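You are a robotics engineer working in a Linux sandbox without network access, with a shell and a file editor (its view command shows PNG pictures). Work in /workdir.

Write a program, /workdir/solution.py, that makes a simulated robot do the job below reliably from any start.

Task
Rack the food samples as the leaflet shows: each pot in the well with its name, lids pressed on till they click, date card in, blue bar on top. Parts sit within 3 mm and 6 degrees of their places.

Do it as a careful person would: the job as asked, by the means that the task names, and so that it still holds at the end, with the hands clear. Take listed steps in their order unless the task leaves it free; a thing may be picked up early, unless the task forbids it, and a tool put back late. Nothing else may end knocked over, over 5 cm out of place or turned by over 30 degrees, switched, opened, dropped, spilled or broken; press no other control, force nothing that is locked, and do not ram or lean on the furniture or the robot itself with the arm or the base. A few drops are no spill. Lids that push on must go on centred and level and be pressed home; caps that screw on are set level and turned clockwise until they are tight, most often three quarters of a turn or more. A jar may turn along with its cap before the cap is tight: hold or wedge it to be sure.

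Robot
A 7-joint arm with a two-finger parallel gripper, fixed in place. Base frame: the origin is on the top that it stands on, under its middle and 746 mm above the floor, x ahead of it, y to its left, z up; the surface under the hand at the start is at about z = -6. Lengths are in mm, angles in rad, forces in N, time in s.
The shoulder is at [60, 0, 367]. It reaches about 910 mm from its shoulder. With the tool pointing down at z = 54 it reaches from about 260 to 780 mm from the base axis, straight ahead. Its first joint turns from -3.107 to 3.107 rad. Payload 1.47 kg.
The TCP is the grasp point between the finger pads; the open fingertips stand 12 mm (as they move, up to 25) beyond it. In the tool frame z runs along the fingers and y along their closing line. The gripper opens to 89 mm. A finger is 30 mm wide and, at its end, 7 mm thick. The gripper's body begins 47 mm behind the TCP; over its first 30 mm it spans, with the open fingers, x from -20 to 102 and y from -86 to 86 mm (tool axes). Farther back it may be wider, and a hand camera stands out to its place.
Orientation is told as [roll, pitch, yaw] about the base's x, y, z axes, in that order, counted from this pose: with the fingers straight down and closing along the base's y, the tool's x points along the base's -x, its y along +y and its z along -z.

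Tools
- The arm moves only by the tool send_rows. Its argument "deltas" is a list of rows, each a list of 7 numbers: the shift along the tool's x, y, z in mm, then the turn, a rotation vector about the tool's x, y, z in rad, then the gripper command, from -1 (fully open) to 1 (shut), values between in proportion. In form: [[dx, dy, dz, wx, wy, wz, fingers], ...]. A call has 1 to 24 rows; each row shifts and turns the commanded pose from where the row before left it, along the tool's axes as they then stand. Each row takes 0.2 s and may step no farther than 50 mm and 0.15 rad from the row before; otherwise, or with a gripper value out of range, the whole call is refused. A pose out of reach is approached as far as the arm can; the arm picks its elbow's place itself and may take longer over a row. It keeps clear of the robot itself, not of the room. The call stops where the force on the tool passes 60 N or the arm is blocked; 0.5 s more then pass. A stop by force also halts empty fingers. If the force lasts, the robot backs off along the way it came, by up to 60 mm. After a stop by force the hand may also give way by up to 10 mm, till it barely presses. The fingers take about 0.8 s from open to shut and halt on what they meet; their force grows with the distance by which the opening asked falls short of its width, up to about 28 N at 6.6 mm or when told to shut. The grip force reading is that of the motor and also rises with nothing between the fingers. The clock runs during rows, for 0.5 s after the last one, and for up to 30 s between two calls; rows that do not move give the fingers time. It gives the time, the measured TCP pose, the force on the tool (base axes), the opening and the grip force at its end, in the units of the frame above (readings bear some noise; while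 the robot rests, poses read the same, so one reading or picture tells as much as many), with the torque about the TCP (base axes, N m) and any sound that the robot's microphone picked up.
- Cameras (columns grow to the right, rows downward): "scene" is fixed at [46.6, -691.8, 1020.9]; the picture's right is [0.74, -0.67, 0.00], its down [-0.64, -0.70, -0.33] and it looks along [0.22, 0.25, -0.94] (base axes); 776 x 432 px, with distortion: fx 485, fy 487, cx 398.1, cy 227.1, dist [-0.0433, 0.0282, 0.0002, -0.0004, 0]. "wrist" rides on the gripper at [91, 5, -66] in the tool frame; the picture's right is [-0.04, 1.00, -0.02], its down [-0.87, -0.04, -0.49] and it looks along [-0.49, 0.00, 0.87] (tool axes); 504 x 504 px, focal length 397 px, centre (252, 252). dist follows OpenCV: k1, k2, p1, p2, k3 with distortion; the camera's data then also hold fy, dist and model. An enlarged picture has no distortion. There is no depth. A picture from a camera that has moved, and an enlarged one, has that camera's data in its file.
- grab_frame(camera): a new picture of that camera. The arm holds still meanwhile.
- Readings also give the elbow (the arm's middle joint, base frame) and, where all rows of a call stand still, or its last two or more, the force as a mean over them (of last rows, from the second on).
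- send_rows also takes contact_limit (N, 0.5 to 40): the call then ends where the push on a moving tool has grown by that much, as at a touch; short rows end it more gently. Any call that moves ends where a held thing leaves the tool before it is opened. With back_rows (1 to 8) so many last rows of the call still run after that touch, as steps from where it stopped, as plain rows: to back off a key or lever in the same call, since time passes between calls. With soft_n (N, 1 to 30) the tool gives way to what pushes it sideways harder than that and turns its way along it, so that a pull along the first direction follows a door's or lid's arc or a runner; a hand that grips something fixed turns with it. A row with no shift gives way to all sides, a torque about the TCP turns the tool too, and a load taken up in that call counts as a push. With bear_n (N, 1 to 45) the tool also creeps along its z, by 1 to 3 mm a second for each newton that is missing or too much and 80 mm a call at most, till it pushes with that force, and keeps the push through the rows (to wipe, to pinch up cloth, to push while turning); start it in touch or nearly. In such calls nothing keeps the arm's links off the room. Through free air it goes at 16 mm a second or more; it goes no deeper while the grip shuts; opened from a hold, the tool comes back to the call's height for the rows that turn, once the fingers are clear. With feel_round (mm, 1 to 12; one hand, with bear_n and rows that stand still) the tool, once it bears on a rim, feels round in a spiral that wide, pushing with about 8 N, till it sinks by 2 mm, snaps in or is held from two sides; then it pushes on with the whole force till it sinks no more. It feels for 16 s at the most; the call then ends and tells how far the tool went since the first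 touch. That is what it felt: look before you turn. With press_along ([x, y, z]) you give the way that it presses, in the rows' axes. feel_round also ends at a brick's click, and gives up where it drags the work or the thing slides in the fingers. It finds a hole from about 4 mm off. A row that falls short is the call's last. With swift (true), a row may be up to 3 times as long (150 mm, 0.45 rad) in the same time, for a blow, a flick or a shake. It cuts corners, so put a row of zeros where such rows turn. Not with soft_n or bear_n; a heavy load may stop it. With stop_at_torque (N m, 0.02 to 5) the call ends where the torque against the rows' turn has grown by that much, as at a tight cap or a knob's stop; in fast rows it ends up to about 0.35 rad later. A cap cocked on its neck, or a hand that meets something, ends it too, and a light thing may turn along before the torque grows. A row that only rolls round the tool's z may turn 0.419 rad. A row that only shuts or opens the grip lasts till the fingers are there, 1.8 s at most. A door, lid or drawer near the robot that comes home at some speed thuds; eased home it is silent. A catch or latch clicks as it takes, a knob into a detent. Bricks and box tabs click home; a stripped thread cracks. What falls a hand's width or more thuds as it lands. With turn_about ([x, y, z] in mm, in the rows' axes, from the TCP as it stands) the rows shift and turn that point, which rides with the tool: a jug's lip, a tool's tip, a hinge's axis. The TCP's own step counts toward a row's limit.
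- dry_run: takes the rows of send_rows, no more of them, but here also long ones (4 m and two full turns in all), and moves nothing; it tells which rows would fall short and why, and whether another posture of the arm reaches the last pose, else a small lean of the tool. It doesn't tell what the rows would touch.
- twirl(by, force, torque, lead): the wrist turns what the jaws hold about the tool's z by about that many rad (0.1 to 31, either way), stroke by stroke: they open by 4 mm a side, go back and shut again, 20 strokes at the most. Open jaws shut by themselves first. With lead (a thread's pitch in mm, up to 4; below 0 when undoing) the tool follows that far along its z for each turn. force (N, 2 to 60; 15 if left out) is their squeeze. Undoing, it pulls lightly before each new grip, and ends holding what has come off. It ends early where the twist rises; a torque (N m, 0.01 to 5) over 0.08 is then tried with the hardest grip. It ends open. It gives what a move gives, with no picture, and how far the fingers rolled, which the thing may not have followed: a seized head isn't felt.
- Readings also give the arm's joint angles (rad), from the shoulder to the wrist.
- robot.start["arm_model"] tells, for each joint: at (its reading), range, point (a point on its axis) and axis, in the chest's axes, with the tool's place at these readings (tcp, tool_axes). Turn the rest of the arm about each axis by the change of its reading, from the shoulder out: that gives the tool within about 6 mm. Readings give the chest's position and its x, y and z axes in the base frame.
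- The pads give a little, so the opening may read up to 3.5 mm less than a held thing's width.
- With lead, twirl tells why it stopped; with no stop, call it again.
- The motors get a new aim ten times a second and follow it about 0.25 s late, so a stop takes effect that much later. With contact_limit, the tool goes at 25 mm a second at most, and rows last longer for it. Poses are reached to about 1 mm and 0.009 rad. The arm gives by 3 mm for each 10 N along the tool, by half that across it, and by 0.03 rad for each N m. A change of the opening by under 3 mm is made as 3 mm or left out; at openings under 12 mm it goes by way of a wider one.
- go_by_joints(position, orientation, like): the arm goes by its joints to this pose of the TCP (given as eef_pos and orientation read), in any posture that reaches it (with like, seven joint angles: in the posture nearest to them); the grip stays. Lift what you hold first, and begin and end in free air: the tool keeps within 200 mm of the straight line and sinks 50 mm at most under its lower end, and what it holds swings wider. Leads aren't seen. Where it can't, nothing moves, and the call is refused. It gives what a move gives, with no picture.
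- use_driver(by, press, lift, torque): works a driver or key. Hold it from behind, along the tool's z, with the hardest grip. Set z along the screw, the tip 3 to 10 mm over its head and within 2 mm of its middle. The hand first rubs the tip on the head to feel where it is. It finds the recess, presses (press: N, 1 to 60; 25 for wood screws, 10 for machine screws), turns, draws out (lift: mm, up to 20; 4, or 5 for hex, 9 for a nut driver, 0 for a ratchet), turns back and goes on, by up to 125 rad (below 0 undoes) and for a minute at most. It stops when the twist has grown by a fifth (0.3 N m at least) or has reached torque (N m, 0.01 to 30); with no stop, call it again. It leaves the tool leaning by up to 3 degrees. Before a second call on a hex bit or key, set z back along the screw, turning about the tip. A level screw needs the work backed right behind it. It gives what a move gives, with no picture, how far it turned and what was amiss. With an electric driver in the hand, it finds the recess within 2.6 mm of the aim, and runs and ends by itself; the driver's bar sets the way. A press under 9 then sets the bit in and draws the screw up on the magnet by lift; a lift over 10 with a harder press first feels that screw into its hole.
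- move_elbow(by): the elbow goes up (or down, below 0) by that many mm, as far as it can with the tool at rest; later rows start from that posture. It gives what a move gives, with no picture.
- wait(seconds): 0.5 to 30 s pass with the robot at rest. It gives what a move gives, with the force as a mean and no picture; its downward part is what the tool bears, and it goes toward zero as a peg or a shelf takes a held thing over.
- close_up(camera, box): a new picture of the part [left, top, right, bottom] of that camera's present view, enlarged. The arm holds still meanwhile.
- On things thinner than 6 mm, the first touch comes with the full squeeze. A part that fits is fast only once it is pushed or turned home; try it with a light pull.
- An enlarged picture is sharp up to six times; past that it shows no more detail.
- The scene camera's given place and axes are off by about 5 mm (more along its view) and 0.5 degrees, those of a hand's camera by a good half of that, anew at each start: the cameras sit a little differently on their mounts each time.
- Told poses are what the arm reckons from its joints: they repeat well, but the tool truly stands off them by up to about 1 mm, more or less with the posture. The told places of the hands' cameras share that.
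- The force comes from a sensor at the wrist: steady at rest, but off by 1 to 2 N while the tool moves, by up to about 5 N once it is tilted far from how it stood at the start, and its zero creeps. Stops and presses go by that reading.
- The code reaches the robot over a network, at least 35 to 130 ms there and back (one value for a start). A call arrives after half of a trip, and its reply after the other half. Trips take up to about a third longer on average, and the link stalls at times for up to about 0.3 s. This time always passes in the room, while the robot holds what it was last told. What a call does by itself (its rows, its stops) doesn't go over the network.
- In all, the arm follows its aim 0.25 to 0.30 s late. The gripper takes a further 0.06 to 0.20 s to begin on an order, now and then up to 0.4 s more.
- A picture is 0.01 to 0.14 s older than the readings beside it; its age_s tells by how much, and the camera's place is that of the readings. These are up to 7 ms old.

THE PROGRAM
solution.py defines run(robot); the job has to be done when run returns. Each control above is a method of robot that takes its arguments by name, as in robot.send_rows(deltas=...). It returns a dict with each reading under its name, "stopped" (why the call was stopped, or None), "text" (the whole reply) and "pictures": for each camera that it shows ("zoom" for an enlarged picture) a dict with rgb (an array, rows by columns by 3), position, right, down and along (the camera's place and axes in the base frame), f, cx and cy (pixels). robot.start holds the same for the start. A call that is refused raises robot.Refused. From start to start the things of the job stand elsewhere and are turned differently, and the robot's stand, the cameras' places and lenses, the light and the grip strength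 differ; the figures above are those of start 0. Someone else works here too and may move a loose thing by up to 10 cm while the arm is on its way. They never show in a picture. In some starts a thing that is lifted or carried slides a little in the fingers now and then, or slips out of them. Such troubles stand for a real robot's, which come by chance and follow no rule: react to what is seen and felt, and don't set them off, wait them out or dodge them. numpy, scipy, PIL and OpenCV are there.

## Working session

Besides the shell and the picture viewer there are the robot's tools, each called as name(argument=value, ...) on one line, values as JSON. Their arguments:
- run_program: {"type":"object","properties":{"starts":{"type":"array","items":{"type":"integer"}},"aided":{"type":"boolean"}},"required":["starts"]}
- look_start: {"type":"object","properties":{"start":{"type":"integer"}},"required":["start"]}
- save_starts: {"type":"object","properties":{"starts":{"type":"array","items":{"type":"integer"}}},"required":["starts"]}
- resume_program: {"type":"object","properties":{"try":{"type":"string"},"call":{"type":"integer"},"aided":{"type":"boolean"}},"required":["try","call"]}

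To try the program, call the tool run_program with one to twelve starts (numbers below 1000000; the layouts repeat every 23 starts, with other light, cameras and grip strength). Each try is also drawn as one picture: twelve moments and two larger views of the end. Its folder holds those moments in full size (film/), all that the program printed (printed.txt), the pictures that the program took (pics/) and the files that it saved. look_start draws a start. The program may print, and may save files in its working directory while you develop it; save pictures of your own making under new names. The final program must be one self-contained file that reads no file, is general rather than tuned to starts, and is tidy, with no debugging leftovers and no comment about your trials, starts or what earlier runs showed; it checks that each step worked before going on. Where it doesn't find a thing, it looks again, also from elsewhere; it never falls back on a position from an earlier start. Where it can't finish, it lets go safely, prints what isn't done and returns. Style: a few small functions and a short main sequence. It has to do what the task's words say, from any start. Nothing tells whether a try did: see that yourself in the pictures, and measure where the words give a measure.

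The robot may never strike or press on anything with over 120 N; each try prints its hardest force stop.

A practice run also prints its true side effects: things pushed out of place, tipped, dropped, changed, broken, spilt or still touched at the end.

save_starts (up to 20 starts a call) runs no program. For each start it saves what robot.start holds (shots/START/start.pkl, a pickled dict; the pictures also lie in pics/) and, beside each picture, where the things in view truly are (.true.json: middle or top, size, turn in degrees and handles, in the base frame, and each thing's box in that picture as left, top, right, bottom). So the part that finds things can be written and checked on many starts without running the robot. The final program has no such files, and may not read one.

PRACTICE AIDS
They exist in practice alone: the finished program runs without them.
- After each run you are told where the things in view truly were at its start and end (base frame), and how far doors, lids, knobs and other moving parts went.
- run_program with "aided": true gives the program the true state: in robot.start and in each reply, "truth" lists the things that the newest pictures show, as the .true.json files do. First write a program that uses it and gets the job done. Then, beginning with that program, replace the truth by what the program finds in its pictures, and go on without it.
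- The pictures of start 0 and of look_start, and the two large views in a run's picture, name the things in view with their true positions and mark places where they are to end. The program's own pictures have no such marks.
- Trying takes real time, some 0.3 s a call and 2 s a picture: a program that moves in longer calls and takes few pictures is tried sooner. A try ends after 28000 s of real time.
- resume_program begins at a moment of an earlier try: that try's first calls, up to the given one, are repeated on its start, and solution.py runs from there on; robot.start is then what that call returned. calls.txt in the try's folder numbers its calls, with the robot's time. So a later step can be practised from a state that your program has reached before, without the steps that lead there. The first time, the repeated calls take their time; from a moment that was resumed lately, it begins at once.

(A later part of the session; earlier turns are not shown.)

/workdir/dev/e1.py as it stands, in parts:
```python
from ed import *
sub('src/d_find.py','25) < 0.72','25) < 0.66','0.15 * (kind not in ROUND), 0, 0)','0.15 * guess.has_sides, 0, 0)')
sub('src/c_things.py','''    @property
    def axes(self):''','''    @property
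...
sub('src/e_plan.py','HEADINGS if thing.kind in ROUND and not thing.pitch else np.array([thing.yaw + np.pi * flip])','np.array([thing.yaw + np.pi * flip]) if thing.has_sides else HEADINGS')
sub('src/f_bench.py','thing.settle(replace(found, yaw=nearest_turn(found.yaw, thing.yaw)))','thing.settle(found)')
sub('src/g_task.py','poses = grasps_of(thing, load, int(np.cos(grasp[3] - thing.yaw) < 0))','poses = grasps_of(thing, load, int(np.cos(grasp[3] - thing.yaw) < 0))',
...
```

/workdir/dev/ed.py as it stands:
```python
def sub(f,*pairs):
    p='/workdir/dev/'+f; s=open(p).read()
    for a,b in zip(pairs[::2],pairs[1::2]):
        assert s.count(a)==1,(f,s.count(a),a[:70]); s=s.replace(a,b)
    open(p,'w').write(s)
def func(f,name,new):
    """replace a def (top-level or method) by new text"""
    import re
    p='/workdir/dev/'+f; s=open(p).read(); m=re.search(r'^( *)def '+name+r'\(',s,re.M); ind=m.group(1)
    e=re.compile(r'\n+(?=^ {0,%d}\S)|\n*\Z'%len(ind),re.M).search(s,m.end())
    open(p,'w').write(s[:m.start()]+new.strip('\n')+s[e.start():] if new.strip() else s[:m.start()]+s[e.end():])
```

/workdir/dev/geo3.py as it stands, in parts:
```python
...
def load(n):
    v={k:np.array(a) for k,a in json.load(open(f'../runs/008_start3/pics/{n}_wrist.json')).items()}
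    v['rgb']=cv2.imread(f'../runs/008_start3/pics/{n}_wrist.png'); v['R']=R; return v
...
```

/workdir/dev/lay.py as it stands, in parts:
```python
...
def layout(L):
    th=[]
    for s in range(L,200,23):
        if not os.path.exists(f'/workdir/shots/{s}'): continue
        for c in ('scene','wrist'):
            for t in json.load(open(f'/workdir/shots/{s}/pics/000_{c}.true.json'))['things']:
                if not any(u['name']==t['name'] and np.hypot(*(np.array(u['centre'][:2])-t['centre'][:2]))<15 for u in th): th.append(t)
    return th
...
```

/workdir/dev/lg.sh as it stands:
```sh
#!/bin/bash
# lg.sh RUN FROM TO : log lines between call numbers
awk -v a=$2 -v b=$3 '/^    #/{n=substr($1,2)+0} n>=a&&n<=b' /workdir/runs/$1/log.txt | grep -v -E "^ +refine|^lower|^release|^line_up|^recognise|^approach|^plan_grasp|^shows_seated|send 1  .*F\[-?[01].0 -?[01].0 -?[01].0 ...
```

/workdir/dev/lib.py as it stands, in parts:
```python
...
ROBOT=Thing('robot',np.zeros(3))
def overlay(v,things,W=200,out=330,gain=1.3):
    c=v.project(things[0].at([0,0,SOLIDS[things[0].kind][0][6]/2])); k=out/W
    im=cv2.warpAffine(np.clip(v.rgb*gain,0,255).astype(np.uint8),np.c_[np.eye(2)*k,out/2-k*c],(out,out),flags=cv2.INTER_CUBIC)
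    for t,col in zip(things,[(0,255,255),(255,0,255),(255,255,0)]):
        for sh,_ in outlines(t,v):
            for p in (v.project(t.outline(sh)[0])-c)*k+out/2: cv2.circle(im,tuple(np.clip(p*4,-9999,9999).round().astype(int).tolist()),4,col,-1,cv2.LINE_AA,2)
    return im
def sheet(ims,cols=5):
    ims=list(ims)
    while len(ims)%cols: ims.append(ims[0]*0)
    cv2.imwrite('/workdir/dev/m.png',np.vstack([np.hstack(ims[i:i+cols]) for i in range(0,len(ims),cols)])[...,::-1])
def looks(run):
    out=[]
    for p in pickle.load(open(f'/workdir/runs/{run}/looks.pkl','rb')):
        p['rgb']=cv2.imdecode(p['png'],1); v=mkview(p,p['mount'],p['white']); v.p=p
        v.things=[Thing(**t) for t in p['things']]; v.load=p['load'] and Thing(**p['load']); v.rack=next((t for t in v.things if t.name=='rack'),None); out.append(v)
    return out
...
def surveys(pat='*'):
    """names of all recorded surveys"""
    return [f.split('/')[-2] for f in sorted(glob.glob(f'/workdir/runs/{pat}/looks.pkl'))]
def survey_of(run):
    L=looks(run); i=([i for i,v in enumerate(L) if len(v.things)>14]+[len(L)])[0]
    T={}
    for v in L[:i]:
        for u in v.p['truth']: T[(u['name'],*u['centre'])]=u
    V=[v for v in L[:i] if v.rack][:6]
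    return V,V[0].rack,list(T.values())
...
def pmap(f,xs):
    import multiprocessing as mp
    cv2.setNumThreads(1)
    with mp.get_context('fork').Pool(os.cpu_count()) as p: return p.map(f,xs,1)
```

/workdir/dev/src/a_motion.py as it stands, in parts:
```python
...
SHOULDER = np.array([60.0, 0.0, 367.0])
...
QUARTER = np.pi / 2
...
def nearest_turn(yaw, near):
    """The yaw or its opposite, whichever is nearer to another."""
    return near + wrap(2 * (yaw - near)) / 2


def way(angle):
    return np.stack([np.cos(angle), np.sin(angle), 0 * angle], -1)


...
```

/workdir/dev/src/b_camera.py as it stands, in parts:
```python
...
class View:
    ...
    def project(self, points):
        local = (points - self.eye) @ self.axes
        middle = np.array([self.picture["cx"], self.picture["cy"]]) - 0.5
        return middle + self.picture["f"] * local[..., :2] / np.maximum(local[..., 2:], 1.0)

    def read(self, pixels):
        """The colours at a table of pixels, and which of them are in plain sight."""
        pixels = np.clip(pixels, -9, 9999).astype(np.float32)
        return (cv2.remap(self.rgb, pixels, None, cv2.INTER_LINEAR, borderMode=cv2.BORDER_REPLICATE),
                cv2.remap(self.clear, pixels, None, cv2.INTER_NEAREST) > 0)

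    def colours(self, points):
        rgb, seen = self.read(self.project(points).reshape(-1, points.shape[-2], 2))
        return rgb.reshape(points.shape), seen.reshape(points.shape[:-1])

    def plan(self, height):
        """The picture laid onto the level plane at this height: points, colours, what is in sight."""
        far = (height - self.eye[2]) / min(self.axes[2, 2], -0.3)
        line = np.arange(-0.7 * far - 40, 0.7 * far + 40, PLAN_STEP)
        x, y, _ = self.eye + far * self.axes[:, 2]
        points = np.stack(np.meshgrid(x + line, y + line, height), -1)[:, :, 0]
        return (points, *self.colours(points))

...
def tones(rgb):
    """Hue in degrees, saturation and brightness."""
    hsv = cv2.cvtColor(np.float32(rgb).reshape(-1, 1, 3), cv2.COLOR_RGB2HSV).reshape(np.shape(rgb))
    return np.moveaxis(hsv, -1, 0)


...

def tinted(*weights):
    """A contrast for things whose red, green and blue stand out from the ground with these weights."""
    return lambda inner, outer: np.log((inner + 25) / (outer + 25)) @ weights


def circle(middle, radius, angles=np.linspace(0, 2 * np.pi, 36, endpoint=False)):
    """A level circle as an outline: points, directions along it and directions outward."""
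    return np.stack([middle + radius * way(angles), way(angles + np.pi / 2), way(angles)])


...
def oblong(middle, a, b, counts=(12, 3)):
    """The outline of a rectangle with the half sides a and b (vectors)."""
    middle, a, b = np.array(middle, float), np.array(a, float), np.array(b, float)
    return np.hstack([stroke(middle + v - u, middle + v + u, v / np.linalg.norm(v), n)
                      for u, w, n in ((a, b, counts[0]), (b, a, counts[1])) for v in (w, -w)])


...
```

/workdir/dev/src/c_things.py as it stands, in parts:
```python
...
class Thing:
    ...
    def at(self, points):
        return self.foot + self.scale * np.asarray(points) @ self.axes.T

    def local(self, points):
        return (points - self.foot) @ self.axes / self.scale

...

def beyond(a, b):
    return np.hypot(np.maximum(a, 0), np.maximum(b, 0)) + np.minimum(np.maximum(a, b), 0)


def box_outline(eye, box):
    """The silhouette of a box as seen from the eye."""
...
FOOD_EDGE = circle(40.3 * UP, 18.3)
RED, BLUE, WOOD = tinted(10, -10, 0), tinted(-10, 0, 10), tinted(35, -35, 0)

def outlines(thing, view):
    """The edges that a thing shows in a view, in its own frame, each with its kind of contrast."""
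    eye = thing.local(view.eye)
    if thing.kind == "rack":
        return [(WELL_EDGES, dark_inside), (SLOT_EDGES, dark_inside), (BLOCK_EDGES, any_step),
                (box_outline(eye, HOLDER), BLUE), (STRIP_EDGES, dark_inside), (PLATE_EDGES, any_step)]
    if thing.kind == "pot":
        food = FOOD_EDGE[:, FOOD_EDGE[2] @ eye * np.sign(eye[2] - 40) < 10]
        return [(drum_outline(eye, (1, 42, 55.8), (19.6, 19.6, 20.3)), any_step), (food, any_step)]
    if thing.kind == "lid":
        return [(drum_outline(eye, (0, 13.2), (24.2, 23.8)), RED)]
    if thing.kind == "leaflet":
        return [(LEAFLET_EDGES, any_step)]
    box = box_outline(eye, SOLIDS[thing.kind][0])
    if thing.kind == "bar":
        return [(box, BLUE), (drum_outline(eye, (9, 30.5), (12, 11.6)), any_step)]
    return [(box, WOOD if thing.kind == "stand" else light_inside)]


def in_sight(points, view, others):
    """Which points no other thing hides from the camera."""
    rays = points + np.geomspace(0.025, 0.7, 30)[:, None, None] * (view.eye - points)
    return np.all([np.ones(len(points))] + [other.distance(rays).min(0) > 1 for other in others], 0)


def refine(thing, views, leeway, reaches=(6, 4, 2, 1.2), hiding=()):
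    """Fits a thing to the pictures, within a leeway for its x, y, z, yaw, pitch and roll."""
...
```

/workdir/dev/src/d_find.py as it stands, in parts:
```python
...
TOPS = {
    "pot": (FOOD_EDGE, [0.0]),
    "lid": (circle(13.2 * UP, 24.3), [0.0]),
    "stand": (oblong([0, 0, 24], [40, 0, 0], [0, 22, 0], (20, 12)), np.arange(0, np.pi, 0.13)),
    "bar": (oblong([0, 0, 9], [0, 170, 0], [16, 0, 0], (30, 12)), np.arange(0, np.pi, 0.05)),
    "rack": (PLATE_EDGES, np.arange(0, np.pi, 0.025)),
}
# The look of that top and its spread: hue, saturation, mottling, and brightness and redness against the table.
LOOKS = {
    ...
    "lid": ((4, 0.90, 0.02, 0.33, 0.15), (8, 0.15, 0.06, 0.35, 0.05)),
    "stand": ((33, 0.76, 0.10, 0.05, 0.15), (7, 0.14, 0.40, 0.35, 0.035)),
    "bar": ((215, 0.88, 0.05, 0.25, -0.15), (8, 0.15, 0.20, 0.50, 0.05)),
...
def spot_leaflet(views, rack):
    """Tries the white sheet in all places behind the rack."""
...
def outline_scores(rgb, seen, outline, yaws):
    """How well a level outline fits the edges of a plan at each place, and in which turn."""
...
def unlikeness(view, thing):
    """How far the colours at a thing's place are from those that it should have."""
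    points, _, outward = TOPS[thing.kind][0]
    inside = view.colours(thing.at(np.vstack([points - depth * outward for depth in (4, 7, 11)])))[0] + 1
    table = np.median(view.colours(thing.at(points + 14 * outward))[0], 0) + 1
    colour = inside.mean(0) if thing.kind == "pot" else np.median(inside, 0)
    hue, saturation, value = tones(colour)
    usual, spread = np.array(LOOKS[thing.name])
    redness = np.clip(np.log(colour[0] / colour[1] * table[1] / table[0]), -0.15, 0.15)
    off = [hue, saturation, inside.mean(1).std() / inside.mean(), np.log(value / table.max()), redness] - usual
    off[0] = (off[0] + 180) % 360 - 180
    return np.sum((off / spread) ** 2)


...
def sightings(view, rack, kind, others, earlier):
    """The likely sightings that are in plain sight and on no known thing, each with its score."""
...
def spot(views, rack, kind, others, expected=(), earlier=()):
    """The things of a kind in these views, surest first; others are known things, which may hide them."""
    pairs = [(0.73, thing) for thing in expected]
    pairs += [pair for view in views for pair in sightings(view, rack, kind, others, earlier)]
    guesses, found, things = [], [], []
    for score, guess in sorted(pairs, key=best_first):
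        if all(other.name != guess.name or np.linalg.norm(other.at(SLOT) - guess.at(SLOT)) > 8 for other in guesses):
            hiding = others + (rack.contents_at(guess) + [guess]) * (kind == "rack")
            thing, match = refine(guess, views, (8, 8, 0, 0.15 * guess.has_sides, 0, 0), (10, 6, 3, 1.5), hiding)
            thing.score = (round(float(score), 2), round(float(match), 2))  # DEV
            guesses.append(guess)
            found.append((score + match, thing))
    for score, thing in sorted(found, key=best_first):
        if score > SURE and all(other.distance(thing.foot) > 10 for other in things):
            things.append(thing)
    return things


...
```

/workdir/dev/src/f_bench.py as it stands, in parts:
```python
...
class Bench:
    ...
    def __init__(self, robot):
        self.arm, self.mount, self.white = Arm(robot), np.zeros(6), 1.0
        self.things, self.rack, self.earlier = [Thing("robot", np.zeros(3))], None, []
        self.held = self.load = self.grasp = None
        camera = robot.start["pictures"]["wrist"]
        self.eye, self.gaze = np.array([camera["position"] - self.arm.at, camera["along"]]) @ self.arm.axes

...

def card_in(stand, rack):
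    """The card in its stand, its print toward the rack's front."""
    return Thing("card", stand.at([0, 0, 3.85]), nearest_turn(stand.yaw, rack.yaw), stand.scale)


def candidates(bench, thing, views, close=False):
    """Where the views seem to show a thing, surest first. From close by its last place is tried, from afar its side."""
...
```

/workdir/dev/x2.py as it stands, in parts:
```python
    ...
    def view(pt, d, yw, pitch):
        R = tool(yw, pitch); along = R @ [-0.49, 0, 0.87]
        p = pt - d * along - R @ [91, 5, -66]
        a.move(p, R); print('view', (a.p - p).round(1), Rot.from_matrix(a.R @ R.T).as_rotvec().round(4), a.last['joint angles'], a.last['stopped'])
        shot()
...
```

```bash
cd /workdir/dev
python3 brief.py '025_*' | cut -c1-900; grep -n "^bring bar" ../runs/025_start12/log.txt; ./lg.sh 025_start12 305 330 | cut -c1-140
```

```text
025_start10 pot:d1.5,m0.81,u7 lid:d2.9,m0.95 card:d1.2,m0.97 bar:d1.5,m0.87 | #43 stew FORCE 72 | re | re | lid 7.5 | feel | lid 7.9 | feel | lid 7.9 | feel | re
025_start11 pot:d1.0,m0.74,u8 lid:d0.9,m0.84 card:d1.0,m0.89 bar:d1.0,m0.72 | re
025_start12 pot:d1.1,m0.73,u7 lid:d0.8,m0.98 card:d1.3,m0.98 bar:d1.4,m0.38 | press 2.7 | press 2.8 | press 2.9 | bar 9.6 | feel
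025_start13 pot:d1.3,m0.62,u101 lid:d1.9,m0.91 card:d1.1,m0.97 bar:d0.8,m0.81 | #69 take the hand did not arrive (stopped in row 5: the held thing left the too | search rice | peas 21.8 | feel | re | re | re | lid 8.1 | feel | re | lid 8.7 | feel
025_start14 pot:d1.2,m0.86,u8 lid:d2.7,m0.00 card:d1.4,m0.98 bar:d1.4,m0.87 | re | #219 insert the hand did not arrive (stopped in row 8: the held thing left the t | search lid | lid 7.1 | feel | lid 7.5 | feel
025_start17 pot:d0.9,m0.77,u9 lid:d1.1,m0.95 card:d1.1,m0.98 bar:d0.6,m0.83 | search stew | re | re | re | lid 7.1 | feel | lid 6.0 | feel | re
025_start19  | #76 survey not found: stand
025_start20  | #76 survey not found: stand
025_start6 pot:d1.2,m0.82,u4 lid:d2.7,m0.91 card:d1.0,m0.94 bar:d0.4,m0.89 | re | lid 8.5 | feel
025_start8 pot:d2.0,m0.66,u97 lid:d2.5,m0.91 card:d1.4,m0.97 bar:d0.7,m0.77 | #69 insert the hand did not arrive (stopped in row 8: the held thing left the t | search rice | re | #107 set_down the hand did not arrive (stopped in row 11: the held thing left th | search peas | re | #158 take the hand did not arrive (stopped in row 6: the held thing left the too | search peas | re | #209 take the hand did not arrive (stopped in row 5: the held thing left the too | search peas | re | peas -3.2 | re | #310 set_down the hand did not arrive (stopped in row 7: the held thing left the | search custard | re | search custard | #349 search the hand did not arrive (stopped in row 18: the arm was blocked (han | #349 approach the hand did not arrive (stopped in row 18: the arm was blocked (h | search custard | re | cust 5.8 | lid 8.6 | feel | lid 8.2 | feel | re | re | lid 7.3 | feel | card 21.6
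612:bring bar
-> [253.05 193.61 34.07 8.1 0] stretch 215 spin 1 
#306 send 16  t491 [253.3 193.7 104.4] [0 0 -1.33] F[0 0 0] w44/0 q[1 -0.1 -0.2 2.9 -0.1 0.3 -1]  
look 52 #308
-> err[-0.9 -0.1 -2.1] tilt 0/0 true 0 dyaw -0.4
take bar bar
#310 send 13 cl8 t497 [254.2 194 34.3] [0 0 -1.34] F[0 0 0] w44/0 q[0.8 0.3 0.1 2.9 0.3 -0.1 -1.3]  
#311 send 1  t498 [253.9 193.8 34.3] [0 0 -1.34] F[0 0 1] w22/28 q[0.8 0.3 0.1 2.9 0.3 -0.1 -1.3]  
#312 send 4  t500 [254.5 193.9 62.4] [0 0 -1.34] F[0 -1 0] w22/28 q[1 0.2 -0.1 2.9 0.3 0.1 -1.2]  
insert
#313 send 10  t503 [293.3 320.1 142.8] [0 0 -1.58] F[0 -1 1] w23.9/28 q[1.2 0.1 -0.3 2.5 0.1 0.5 -0.7]  
#314 send 1  t504 [293.2 319.9 142.8] [0 0 -1.58] F[0 -1 0] w24.4/27 q[1.2 0.1 -0.3 2.5 0.1 0.5 -0.7]  
moved keeper bar [255, 193, 14] [295, 318, 114] tilt 15
look 53 #315
-> load bar [0 0 -36.6] err[1.9 1.8 6.6] tilt -0.1/0 true 15 dyaw -8.6
#316 send 1  t505 [293 319.8 143.4] [0 0 -1.58] F[0 0 -1] w23.9/27 q[1.2 0.1 -0.3 2.5 0.1 0.5 -0.7]  
#317 send 21 cl4 t508 [292.9 320.6 108] [0 0 -1.58] F[0 -1 1] w22/22 q[1.2 0.2 -0.2 2.5 0.1 0.4 -0.7]  TOUCH 16
-> above 9.6
#318 send 3 {'bear_n': 6, 'feel_round': 4} t526 [294.4 319.6 108.3] [0 0 -1.58] F[0 1 4] w22/27 q[1.1 0.2 -0.2 2.5 0.1 0.4 -0.7]  
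#320 send 5  t529 [295.5 317.1 175.9] [0 0 -1.58] F[0 -1 0] w34/0 q[1.1 0 -0.2 2.5 0 0.6 -0.6]  
moved keeper bar [295, 318, 114] [294, 318, 78] tilt 0
look 54 #323
-> seated bar [-0.7 -0.6] 0.38 
search rack
#324 send 8  t533 [364.3 409.2 345.3] [0 0 -2.21] F[0 -1 0] w34/0 q[1.1 0.1 -0.2 1.8 0 1.2 0]  
#325 go_b 0  t535 [307.8 305 353.9] [0 0.45 -2.2] F[0 0 0] w34/0 q[0.1 -0.8 0.7 2.6 0.8 0.8 -0.6]  
look 55 #327
-> err[0.6 0.3 -2.2] tilt 0/0 true 0 dyaw 0.1
-> seated bar [-1.4 0.1] 0.47 
search rack
#328 go_b 0  t539 [308.6 305.2 354] [0 0.45 -2.2] F[0 0 0] w34/0 q[0.1 -0.8 0.7 2.6 0.8 0.8 -0.6]  
look 56 #330
-> err[0.4 0.2 -2.2] tilt 0/0 true 0 dyaw 0.1
cpu 33.883324369
```

```bash
cd /workdir/dev && ./lg.sh 025_start10 36 45 | cut -c1-250; echo; ./lg.sh 025_start8 336 352 | cut -c1-220; grep -A7 "above 21" ../runs/025_start13/log.txt ../runs/025_start8/log.txt | grep refine | cut -c20-120
```

```text
#36 go_b 0  t40 [682.3 -268.3 490.2] [0 0.72 2.69] F[0 1 0] w88.9/0 q[-0.8 0.2 0.4 1.7 -0.2 0.6 0.2]  
look 11 #38
#39 go_b 0  t42 [543.8 -458.8 493] [0 0.62 2.33] F[0 0 1] w88.9/0 q[-0.9 0.2 0.2 1.6 -0.1 0.8 0.1]  
look 12 #41
[('robot', '[0 0]', 0), ('rack', '[468 -202]', 0), ('leaflet', '[562 -4]', 0), ('lid', '[632 -488]', (0.94, 1)), ('lid', '[505 -548]', (0.94, 1)), ('lid', '[584 -115]', (0.94, 1)), ('lid', '
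bring stew
-> [286.41 156.68 45.33 0.52 0] stretch 213 spin -0.1 
#43 go_b 0  t64 [521.2 229.8 356.4] [-0.06 0.13 -2.78] F[-1 0 -1] w60.8/0 q[0.4 0 0 2 0.1 1 0]  STOP the force on the tool passed its limit at 72 N (the readings are from after the stop)
#44 send 12  t67 [287.2 145.6 120.5] [0.01 -0.02 -2.61] F[0 0 0] w60.8/0 q[0.5 -0.1 0.1 2.9 0 0.4 0]  

#336 go_b 0  t600 [73.4 -633.5 494.1] [0 0.63 1.57] F[2 -1 -1] w52.4/0 q[-1.5 0.1 0 1.7 0 0.7 0]  
#337 send 1  t601 [74.5 -633.4 493.1] [0 0.63 1.57] F[2 -1 -1] w52.4/0 q[-1.5 0.1 0 1.7 0 0.7 0]  
look 67 #338
-> err[-0.3 -1.6 -0.2] tilt 90/0 true 89
#339 go_b 0  t626 [417.5 -38.9 301.3] [0 0.12 3] F[0 0 0] w52.4/0 q[-0.8 -0.6 0.6 2.6 0.4 0.9 -0.3]  
look 68 #341
#342 go_b 0  t629 [596.7 -445.1 269.1] [0 0.89 2.44] F[0 -1 0] w52.4/0 q[-0.7 0.5 0 2 0.1 -0.2 0]  
look 69 #344
-> err[0.9 -0.9 -0.2] tilt 90/0 true 89
-> [230.8 -21.46 31.53 5.78 -0.6] stretch 259 spin -0.4 regrasp
#346 send 23  t638 [264.7 -40.2 89.5] [0 -0.6 2.64] F[0 1 0] w62.4/0 q[-0.2 0.2 -0.1 2.7 0.2 0.9 0.1]  
look 70 #348
-> False
search custard
#349 send 18  t644 [533 -96.4 315.1] [-0.02 0.03 2.94] F[0 0 0] w62.4/0 q[-0.2 0 0 2 0 1 0]  STOP stopped in row 18: the arm was blocked (hand on something outside)
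!! TROUBLE in search the hand did not arrive (stopped in row 18: the arm was blocked (hand on something outside)
!! TROUBLE in approach the hand did not arrive (stopped in row 18: the arm was blocked (hand on something outside)
recover
#351 send 3  t646 [531 -96.3 355] [0 0 2.93] F[-2 0 -1] w74.4/0 q[-0.2 0 0 1.9 0 1.2 0]  
#352 send 1  t647 [531.1 -96.3 354.9] [0 0 2.93] F[-2 0 -1] w74.4/0 q[-0.2 0 0 1.9 0 1.2 0]  
search rack
/log.txt-      refine peas d [-0.7 1.2 0.0] m 0.65 err[-1.1 -0.2 0.2] tilt 0.0/0.0 true 1
/log.txt-      refine peas d [2.0 0.8 0.0] m 0.52 err[1.7 -0.6 24.7] tilt 0.0/0.0 true 1
log.txt-      refine card d [-0.0 0.9 0.0] m 0.70 err[-0.3 0.2 -21.4] tilt 0.0/0.0 true 0 dyaw -0.3
log.txt-      refine card d [0.7 0.8 0.0] m 1.00 err[0.4 0.1 2.5] tilt 0.0/0.0 true 0 dyaw -0.3
```

```bash
cd /workdir/dev && ls ../runs/025_start10/film | head -20 | tr '\n' ' '; python3 - <<'E'
exec(open('/workdir/dev/lib.py').read())
ims=[]
for run,idx,P in (('025_start10',(2,8,9),(521,230,345)),('025_start8',(2,8,9),(533,-96,300))):
    Ls=looks(run)
    for i in idx:
        v=Ls[i]; im=np.clip(v.rgb*1.2,0,255).astype(np.uint8).copy()
        for z in range(0,P[2],30):
            cv2.circle(im,tuple(np.clip(v.project(np.array([P[0],P[1],z],float)),-999,999).astype(int).tolist()),3,(255,0,255),-1)
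        ims.append(cv2.resize(im,(420,420)))
sheet(ims,3)
E
```

```text
00_0s.png 01_28s.png 02_67s.png 03_96s.png 04_126s.png 05_166s.png 06_201s.png 07_253s.png 08_332s.png 09_412s.png 10_511s.png 11_650s.png 
```

View /workdir/dev/m.png

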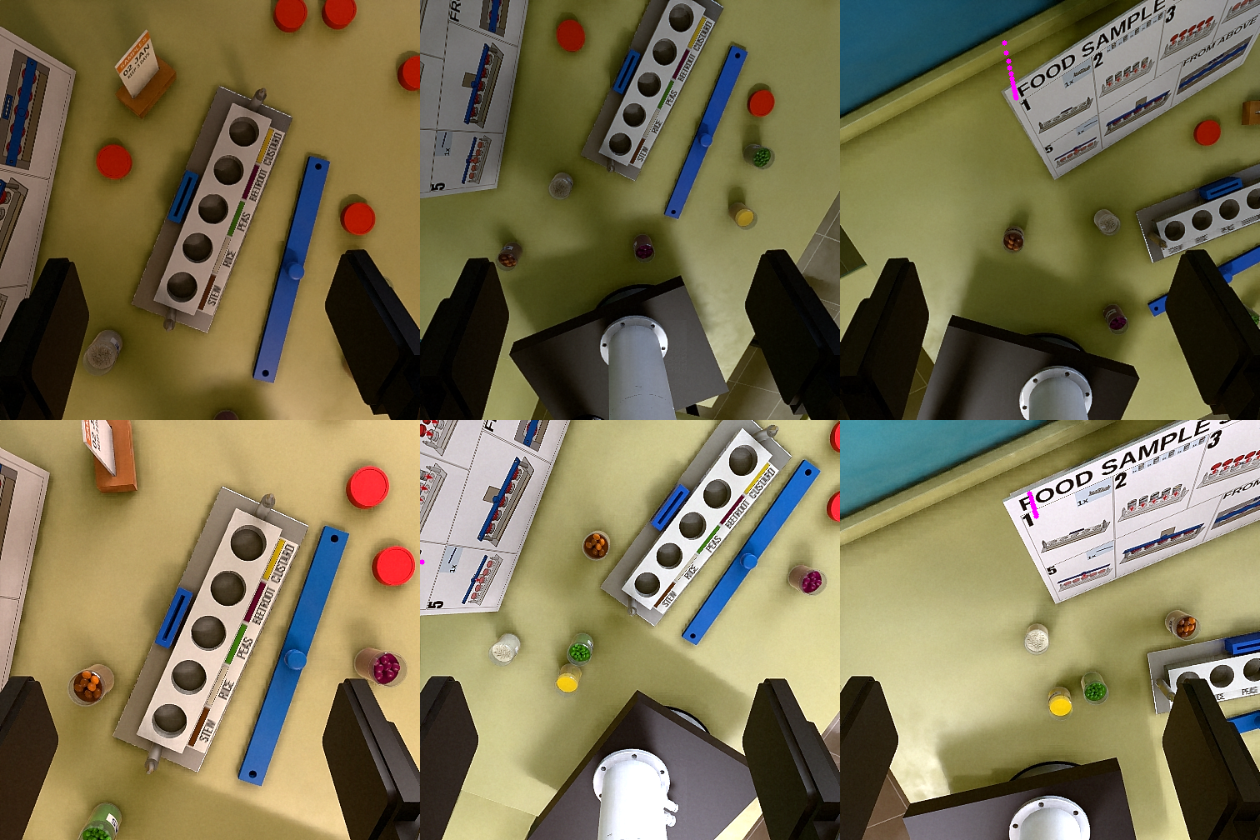

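```bash
cd /workdir/dev && python3 - <<'E'
import cv2,numpy as np
ims=[cv2.imread(f) for f in ('../runs/025_start10/film/02_67s.png','../shots/10/pics/000_scene.png')]
ims=[cv2.resize(i,(700,int(700*i.shape[0]/i.shape[1]))) for i in ims if i is not None]; h=max(i.shape[0] for i in ims)
cv2.imwrite('m.png',np.hstack([np.pad(i,((0,h-i.shape[0]),(0,0),(0,0))) for i in ims]))
E
```

```text
(no output)
```

View /workdir/dev/m.png

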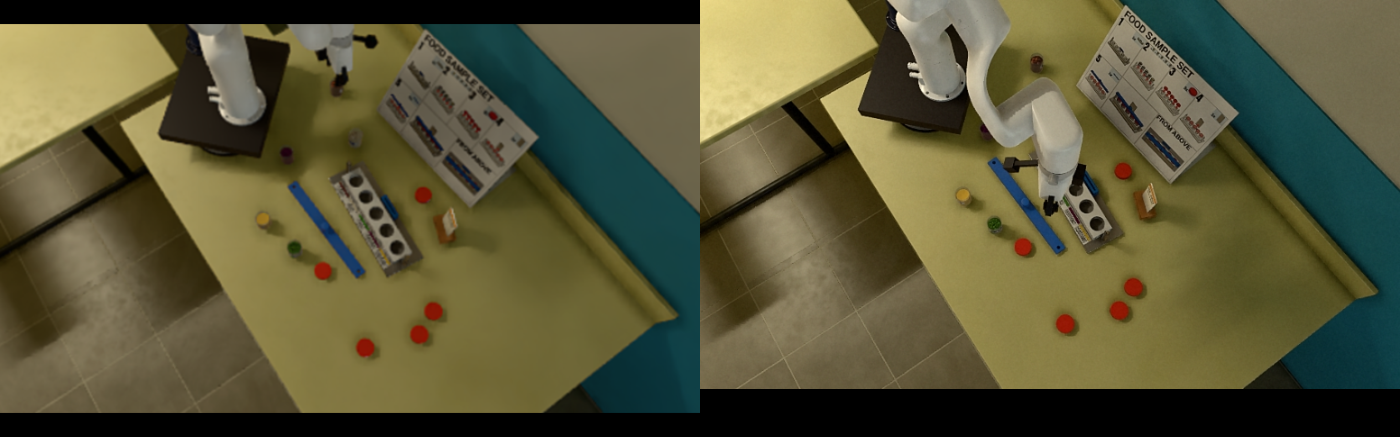

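```bash
cd /workdir/dev
cat lay.py | head -20; python3 - <<'E'
exec(open('/workdir/dev/lib.py').read())
import json
ims=[]
for L in range(23):
    st=pickle.load(open(f'/workdir/shots/{L}/start.pkl','rb')); p=st['pictures']['scene']
    T=sum([json.load(open(f)) if isinstance(json.load(open(f)),list) else json.load(open(f)).get('things',[]) for s in range(L,80,23) for f in glob.glob(f'/workdir/shots/{s}/pics/*.true.json')],[])
    r=next(u for u in T if 'rack' in u['name']); rack=Thing('rack',np.array(r['centre'])-[0,0,44],np.radians(r['yaw']))
    g=np.stack(np.meshgrid(np.arange(-800,800,6.),np.arange(700,-500,-6.),0),-1)[:,:,0]
    P=rack.at(g)-p['position']; c=P@np.stack([p[k] for k in('right','down','along')],1)
    px=(np.array([p['cx'],p['cy']])+p['f']*c[...,:2]/c[...,2:]).astype(np.float32)
    im=cv2.remap(np.clip(p['rgb']*1.3,0,255).astype(np.uint8),px,None,cv2.INTER_LINEAR)
    for x in range(0,266,8): im[50,x]=(255,0,255)
    cv2.putText(im,str(L),(3,195),0,.5,(255,255,255)); ims.append(im)
sheet(ims,6)
E
```

```text
import pickle, json, numpy as np, glob, os
def layout(L):
    th=[]
    for s in range(L,200,23):
        if not os.path.exists(f'/workdir/shots/{s}'): continue
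        for c in ('scene','wrist'):
            for t in json.load(open(f'/workdir/shots/{s}/pics/000_{c}.true.json'))['things']:
                if not any(u['name']==t['name'] and np.hypot(*(np.array(u['centre'][:2])-t['centre'][:2]))<15 for u in th): th.append(t)
    return th
if __name__=='__main__':
  for L in range(23):
    th=layout(L)
    g=lambda n:[t for t in th if n in t['name']]
    r=lambda t:int(np.hypot(*t['centre'][:2]))
    rk=g('rack')[0]; a=np.radians(rk['yaw']); R=np.array([[np.cos(a),np.sin(a)],[-np.sin(a),np.cos(a)]])
    rel=lambda t:(R@(np.array(t['centre'][:2])-rk['centre'][:2])).round().astype(int).tolist()
    print(L,len(th),'rack',rk['centre'][:2],rk['yaw'],rk['size'],rk['foot_top_z'][0],'lids',sorted(r(t) for t in g('lid')),'card',r(g('date')[0]),(g('date')[0]['yaw']-rk['yaw']),'leaf',rel(g('leaf')[0]),g('leaf')[0]['yaw']-rk['yaw'],'bar',r(g('bar')[0]))
    print('     pots',[(int(t['centre'][0]),int(t['centre'][1]),r(t)) for t in sorted(g('sample pot'),key=r)])
```

View /workdir/dev/m.png

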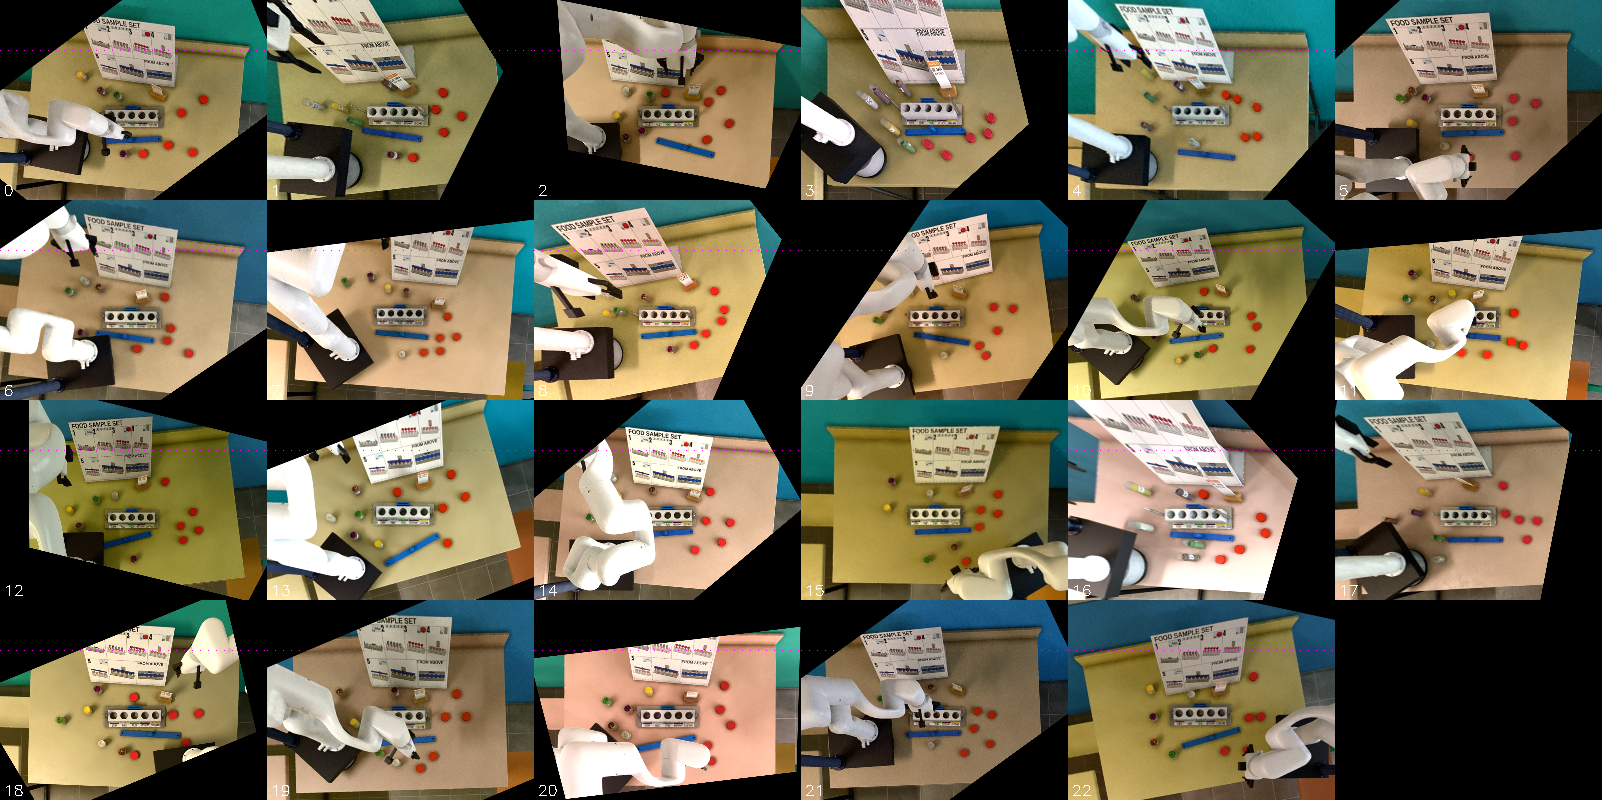

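```bash
cd /workdir/dev; python3 - <<'E'
exec(open('/workdir/dev/lib.py').read())
from lay import layout
d=[]
for L in range(23):
    u=next(t for t in layout(L) if 'leaf' in t['name']); d.append(int((np.array(u['centre'])-SHOULDER)@way(np.radians(u['yaw'])+QUARTER)+153))
print(d)
ims=[]
for run in ('025_start19','025_start20'):
    V,rack,T=survey_of(run); u=next(u for u in T if 'stand' in u['name']); s=rack.scale
    t=Thing('stand',np.r_[u['centre'][:2],rack.foot[2]],np.radians(u['yaw']),s)
    for v in V:
        if not v.colours(t.at(TOPS['stand'][0][0]))[1].all(): continue
        P,rgb,seen=v.plan(t.foot[2]+24*s); sc,_=outline_scores(rgb,seen,TOPS['stand'][0]*s,TOPS['stand'][1])
        pts,_,out=TOPS['stand'][0]; ins=v.colours(t.at(np.vstack([pts-k*out for k in(4,7,11)])))[0]+1; tab=np.median(v.colours(t.at(pts+14*out))[0],0)+1; c=np.median(ins,0)
        print(run,f"sc {sc[np.linalg.norm(P[...,:2]-t.foot[:2],axis=-1)<8].max():.2f} u {unlikeness(v,t):.0f} m {refine(t,[v],(8,8,0,.15,0,0),(10,6,3,1.5))[1]:.2f}",tones(c),tones(tab),np.log(c/tab))
        ims.append(overlay(v,[t],140,220))
sheet(ims,6)
E
```

```text
[629, 767, 631, 648, 714, 744, 703, 699, 558, 717, 556, 713, 785, 734, 689, 694, 773, 730, 688, 614, 736, 541, 662]
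025_start19 sc 0.68 u 23 m 0.26 [41.9   0.7  90.33] [31.82  0.47 83.13] [ 0.08  0.09 -0.49]
025_start19 sc 0.68 u 13 m 0.17 [39.82  0.69 92.55] [31.36  0.44 88.42] [ 0.05  0.02 -0.55]
025_start20 sc 0.47 u 5 m 0.37 [ 26.9    0.56 107.95] [ 18.03   0.31 136.66] [-0.24 -0.36 -0.68]
025_start20 sc 0.64 u 7 m 0.39 [26.99  0.58 95.2 ] [20.32  0.39 98.22] [-0.03 -0.11 -0.4 ]
025_start20 sc 0.56 u 4 m 0.46 [27.5   0.61 92.14] [ 20.94   0.38 104.46] [-0.13 -0.24 -0.58]
```

View /workdir/dev/m.png

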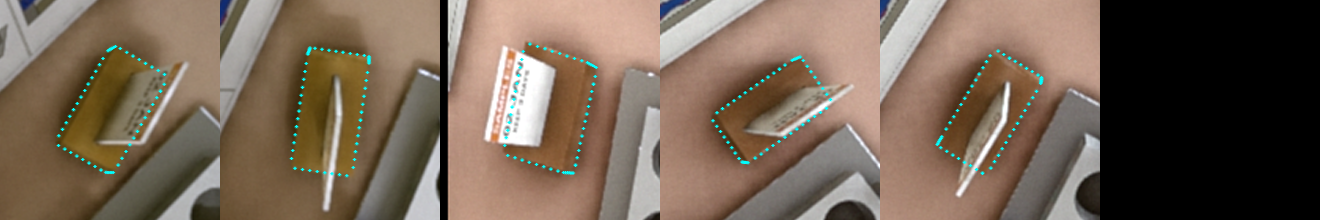

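```bash
cd /workdir/dev && python3 - <<'E'
exec(open('/workdir/dev/lib.py').read())
import json
R={};ims=[]
for s in range(80):
    st=pickle.load(open(f'/workdir/shots/{s}/start.pkl','rb'))
    for cam in ('scene',):
        p=st['pictures'][cam]; u=[u for u in json.load(open(f'/workdir/shots/{s}/pics/000_{cam}.true.json'))['things'] if 'stand' in u['name']]
        if not u: continue
        k=[x for x in u[0] if 'box' in x][0]; l,t,r,b=u[0][k]; c=np.array([(l+r)/2,(t+b)/2]); z=70/max(r-l,b-t)
        im=cv2.warpAffine(np.clip(p['rgb']*1.2,0,255).astype(np.uint8),np.c_[np.eye(2)*z,50-z*c],(100,100),flags=cv2.INTER_CUBIC); cv2.putText(im,str(s),(2,12),0,.4,(255,255,255)); ims.append((s%23,s,im))
ims.sort(key=lambda x:x[:2]); sheet([i[2] for i in ims],13)
E
```

```text
Traceback (most recent call last):
  File "<stdin>", line 9, in <module>
IndexError: list index out of range
```

View /workdir/dev/m.png

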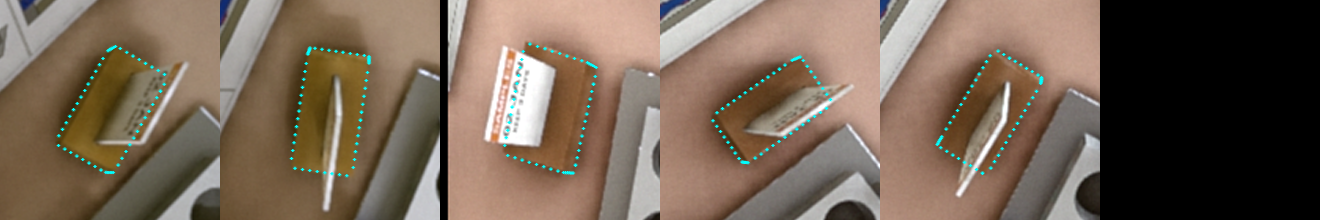

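```bash
cd /workdir/dev && python3 - <<'E'
exec(open('/workdir/dev/lib.py').read())
import json
R={};ims=[]
for s in range(80):
    st=pickle.load(open(f'/workdir/shots/{s}/start.pkl','rb'))
    p=st['pictures']['scene']; u=[u for u in json.load(open(f'/workdir/shots/{s}/pics/000_scene.true.json'))['things'] if 'stand' in u['name']]
    if not u: continue
    q=(np.array(u[0]['centre'])-p['position'])@np.stack([p[k] for k in('right','down','along')],1); c=np.array([p['cx'],p['cy']])+p['f']*q[:2]/q[2]; z=.6*q[2]/p['f']
    im=cv2.warpAffine(np.clip(p['rgb']*1.2,0,255).astype(np.uint8),np.c_[np.eye(2)*z,50-z*c],(100,100),flags=cv2.INTER_CUBIC); cv2.putText(im,str(s),(2,12),0,.4,(255,255,255)); ims.append((s%23,s,im))
ims.sort(key=lambda x:x[:2]); sheet([i[2] for i in ims],13)
E
```

```text
(no output)
```

View /workdir/dev/m.png

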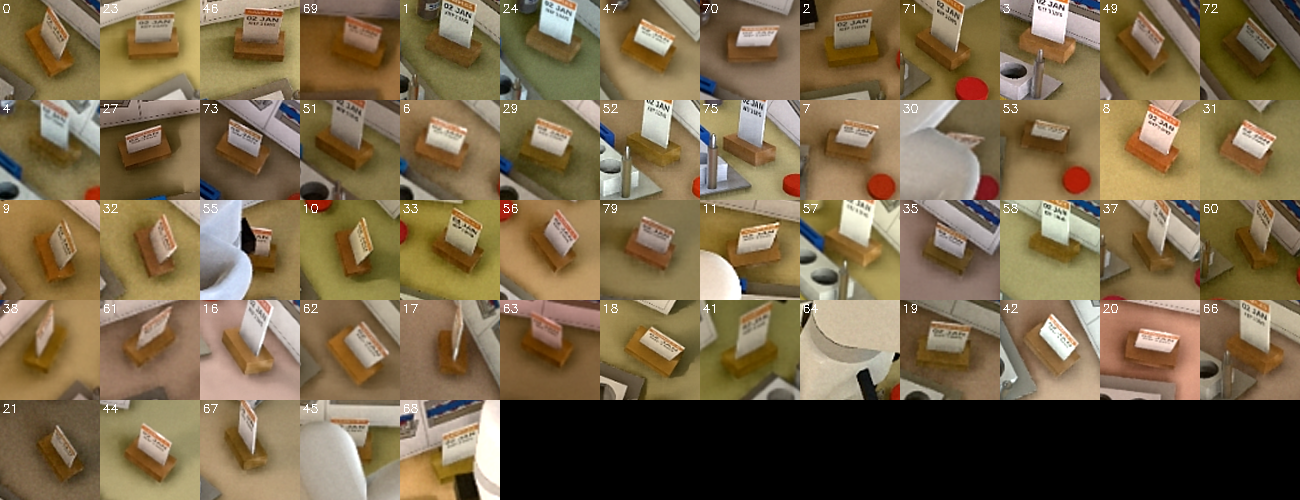

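```bash
cd /workdir/dev; python3 - <<'E'
exec(open('ed.py').read())
sub('src/c_things.py','''    return [(box, WOOD if thing.kind == "stand" else light_inside)]''','''    if thing.kind == "stand":
        card = box_outline(eye, (0, 0, 28, 1.5, 0, 24, 114))
        return [(box[:, in_sight(thing.at(box[0]), view, [card_in(thing, thing)])], any_step), (card, pale_inside)]
    return [(box, light_inside)]''',
'RED, BLUE, WOOD = tinted(10, -10, 0), tinted(-10, 0, 10), tinted(35, -35, 0)','RED, BLUE = tinted(10, -10, 0), tinted(-10, 0, 10)',
'def beyond(','''def card_in(stand, rack):
    """The card in its stand, its print toward the rack's front."""
    return Thing("card", stand.at([0, 0, 3.85]), nearest_turn(stand.yaw, rack.yaw), stand.scale)


def beyond(''')
func('src/f_bench.py','card_in','')
sub('src/b_camera.py','def tinted(','''def pale_inside(inner, outer):
    return (tones(outer + 10)[1] - tones(inner + 10)[1]) / 0.05


def tinted(''')
sub('src/d_find.py','''"stand": ((33, 0.76, 0.10, 0.05, 0.15), (7, 0.14, 0.40, 0.35, 0.035)),''','''"stand": ((34, 0.72, 0.10, 0.00, 0.10), (9, 0.15, 0.40, 0.35, 0.15)),''',
'''    return np.sum((off / spread) ** 2)
''','''    paper = tones(np.median(view.colours(thing.at(CARD_FACE))[0], 0))[1] if thing.kind == "stand" else 0.0
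    return np.sum((off / spread) ** 2) + (max(paper - 0.18, 0) / 0.05) ** 2
''','# The look of that top','CARD_FACE = oblong([0, 0, 72], [22, 0, 0], [0, 0, 20], (6, 6))[0]\n# The look of that top',
'''            thing, match = refine(guess, views, (8, 8, 0, 0.15 * guess.has_sides, 0, 0), (10, 6, 3, 1.5), hiding)''',
'''            leeway = (8, 8, 0, 0.15 * guess.has_sides, 0, 0.05 * (kind == "stand"))
            thing, match = refine(guess, views, leeway, (10, 6, 3, 1.5), hiding)''')
E
cat > t17.py <<'E'
exec(open('/workdir/dev/lib.py').read())
SURE=.7
def one(run):
    V,rack,T=survey_of(run); u=next(u for u in T if 'stand' in u['name']); fixed=[ROBOT,rack,spot_leaflet(V,rack)]
    def res(F,u):
        d=[np.linalg.norm(t.foot[:2]-u['centre'][:2]) for t in F]
        tp=[f'{t.score[0]}+{t.score[1]}@{e:.0f}' for t,e in zip(F,d) if e<9][:1]; fp=[f'FP{sum(t.score):.2f}@{e:.0f}' for t,e in zip(F,d) if e>=9 and sum(t.score)>.95][:1]
        return ' '.join((tp or ['MISS'])+fp)
    out=[res(spot(V,rack,'stand',fixed),u)]
    for v in looks(run):
        s=[t for t in v.things if t.name=='stand']; u=[u for u in v.p['truth'] if 'stand' in u['name']]
        if s and u and not v.load and np.linalg.norm(v.p['at']-s[0].at([0,0,160]))<70:
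            out.append(res(spot([v],rack,'stand',fixed,s),u[0])); break
    return run.split('start')[1]+': '+' / '.join(out)
R={r.split('_')[1]:r for r in surveys(sys.argv[1])}; print(' | '.join(pmap(one,list(R.values()))))
E
time python3 t17.py '0[12]*'
```

```text
12: MISS FP1.04@18 / 0.73+0.57@2 | 3: 0.7+0.61@2 / 0.73+0.95@2 | 7: 0.41+0.89@0 / 0.73+0.69@0 | 9: 0.68+0.93@1 | 21: 0.65+0.98@1 / 0.73+0.59@5 | 22: 0.54+0.88@2 / 0.73+0.57@3 | 6: 0.65+0.92@2 / 0.73+0.95@1 | 1: 0.62+0.96@1 / 0.73+0.75@2 | 15: 0.57+0.9@0 / 0.73+0.94@1 | 16: 0.76+0.94@1 / 0.73+0.86@1 | 18: 0.71+0.8@1 / 0.73+0.92@1 | 5: 0.66+0.94@1 / 0.73+0.91@1 | 0: 0.63+0.92@1 / 0.73+0.94@1 | 2: 0.45+0.53@9 FP0.98@673 / 0.73+0.86@2 | 4: 0.57+0.84@2 | 10: 0.42+0.92@1 / 0.73+0.76@1 | 11: 0.71+0.91@1 / 0.73+0.91@1 | 13: 0.57+0.91@2 / 0.73+0.7@2 | 14: 0.68+0.83@1 / 0.73+0.94@2 | 17: 0.57+0.89@2 / 0.73+0.56@4 | 19: 0.6+0.98@1 | 20: 0.57+0.92@2 | 8: 0.54+0.89@2 / 0.73+0.94@1
real	1m4.802s
user	2m3.219s
sys	0m2.571s
```

```bash
cd /workdir/dev && python3 - <<'E'
exec(open('/workdir/dev/lib.py').read())
SURE=.7; ims=[]
for run in ('025_start12','023_start2','025_start17'):
    V,rack,T=survey_of(run); u=next(u for u in T if 'stand' in u['name']); s=rack.scale
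    t=Thing('stand',np.r_[u['centre'][:2],rack.foot[2]],np.radians(u['yaw']),s); fixed=[ROBOT,rack,spot_leaflet(V,rack)]
    f=spot(V,rack,'stand',fixed)[0]; print(run,t.local(f.foot),f.yaw-t.yaw,f.roll,[(i,round(sc,2),t.local(g.foot)[:2].round().tolist(),round(g.yaw-t.yaw,2)) for i,v in enumerate(V) for sc,g in sightings(v,rack,'stand',fixed,()) if np.linalg.norm(g.foot-t.foot)<50])
    vs=[v for v in V if v.colours(t.at(TOPS['stand'][0][0]))[1].all()]
    ims+=[overlay(v,[f],150,300) for v in (vs+vs)[:3]]
    v=next(v for v in looks(run) if not v.load and np.linalg.norm(v.p['at']-t.at([0,0,160]))<70); ims.append(overlay(v,spot([v],rack,'stand',fixed,[t])[:1],330,300))
sheet(ims,4)
E
```

```text
025_start12 [  1.06 -19.53  -0.  ] 6.331314522193754 -0.03778730435950723 [(0, np.float64(0.56), [2.0, -19.0], np.float64(6.43))]
023_start2 [-0.85 -8.54  0.  ] -0.022506382082358778 -0.02090378064639402 [(0, np.float64(0.45), [0.0, -14.0], np.float64(-0.07))]
025_start17 [0.81 1.38 0.  ] -0.01846579966424544 0.0569242078065363 [(0, np.float64(0.57), [1.0, -9.0], np.float64(-0.08))]
```

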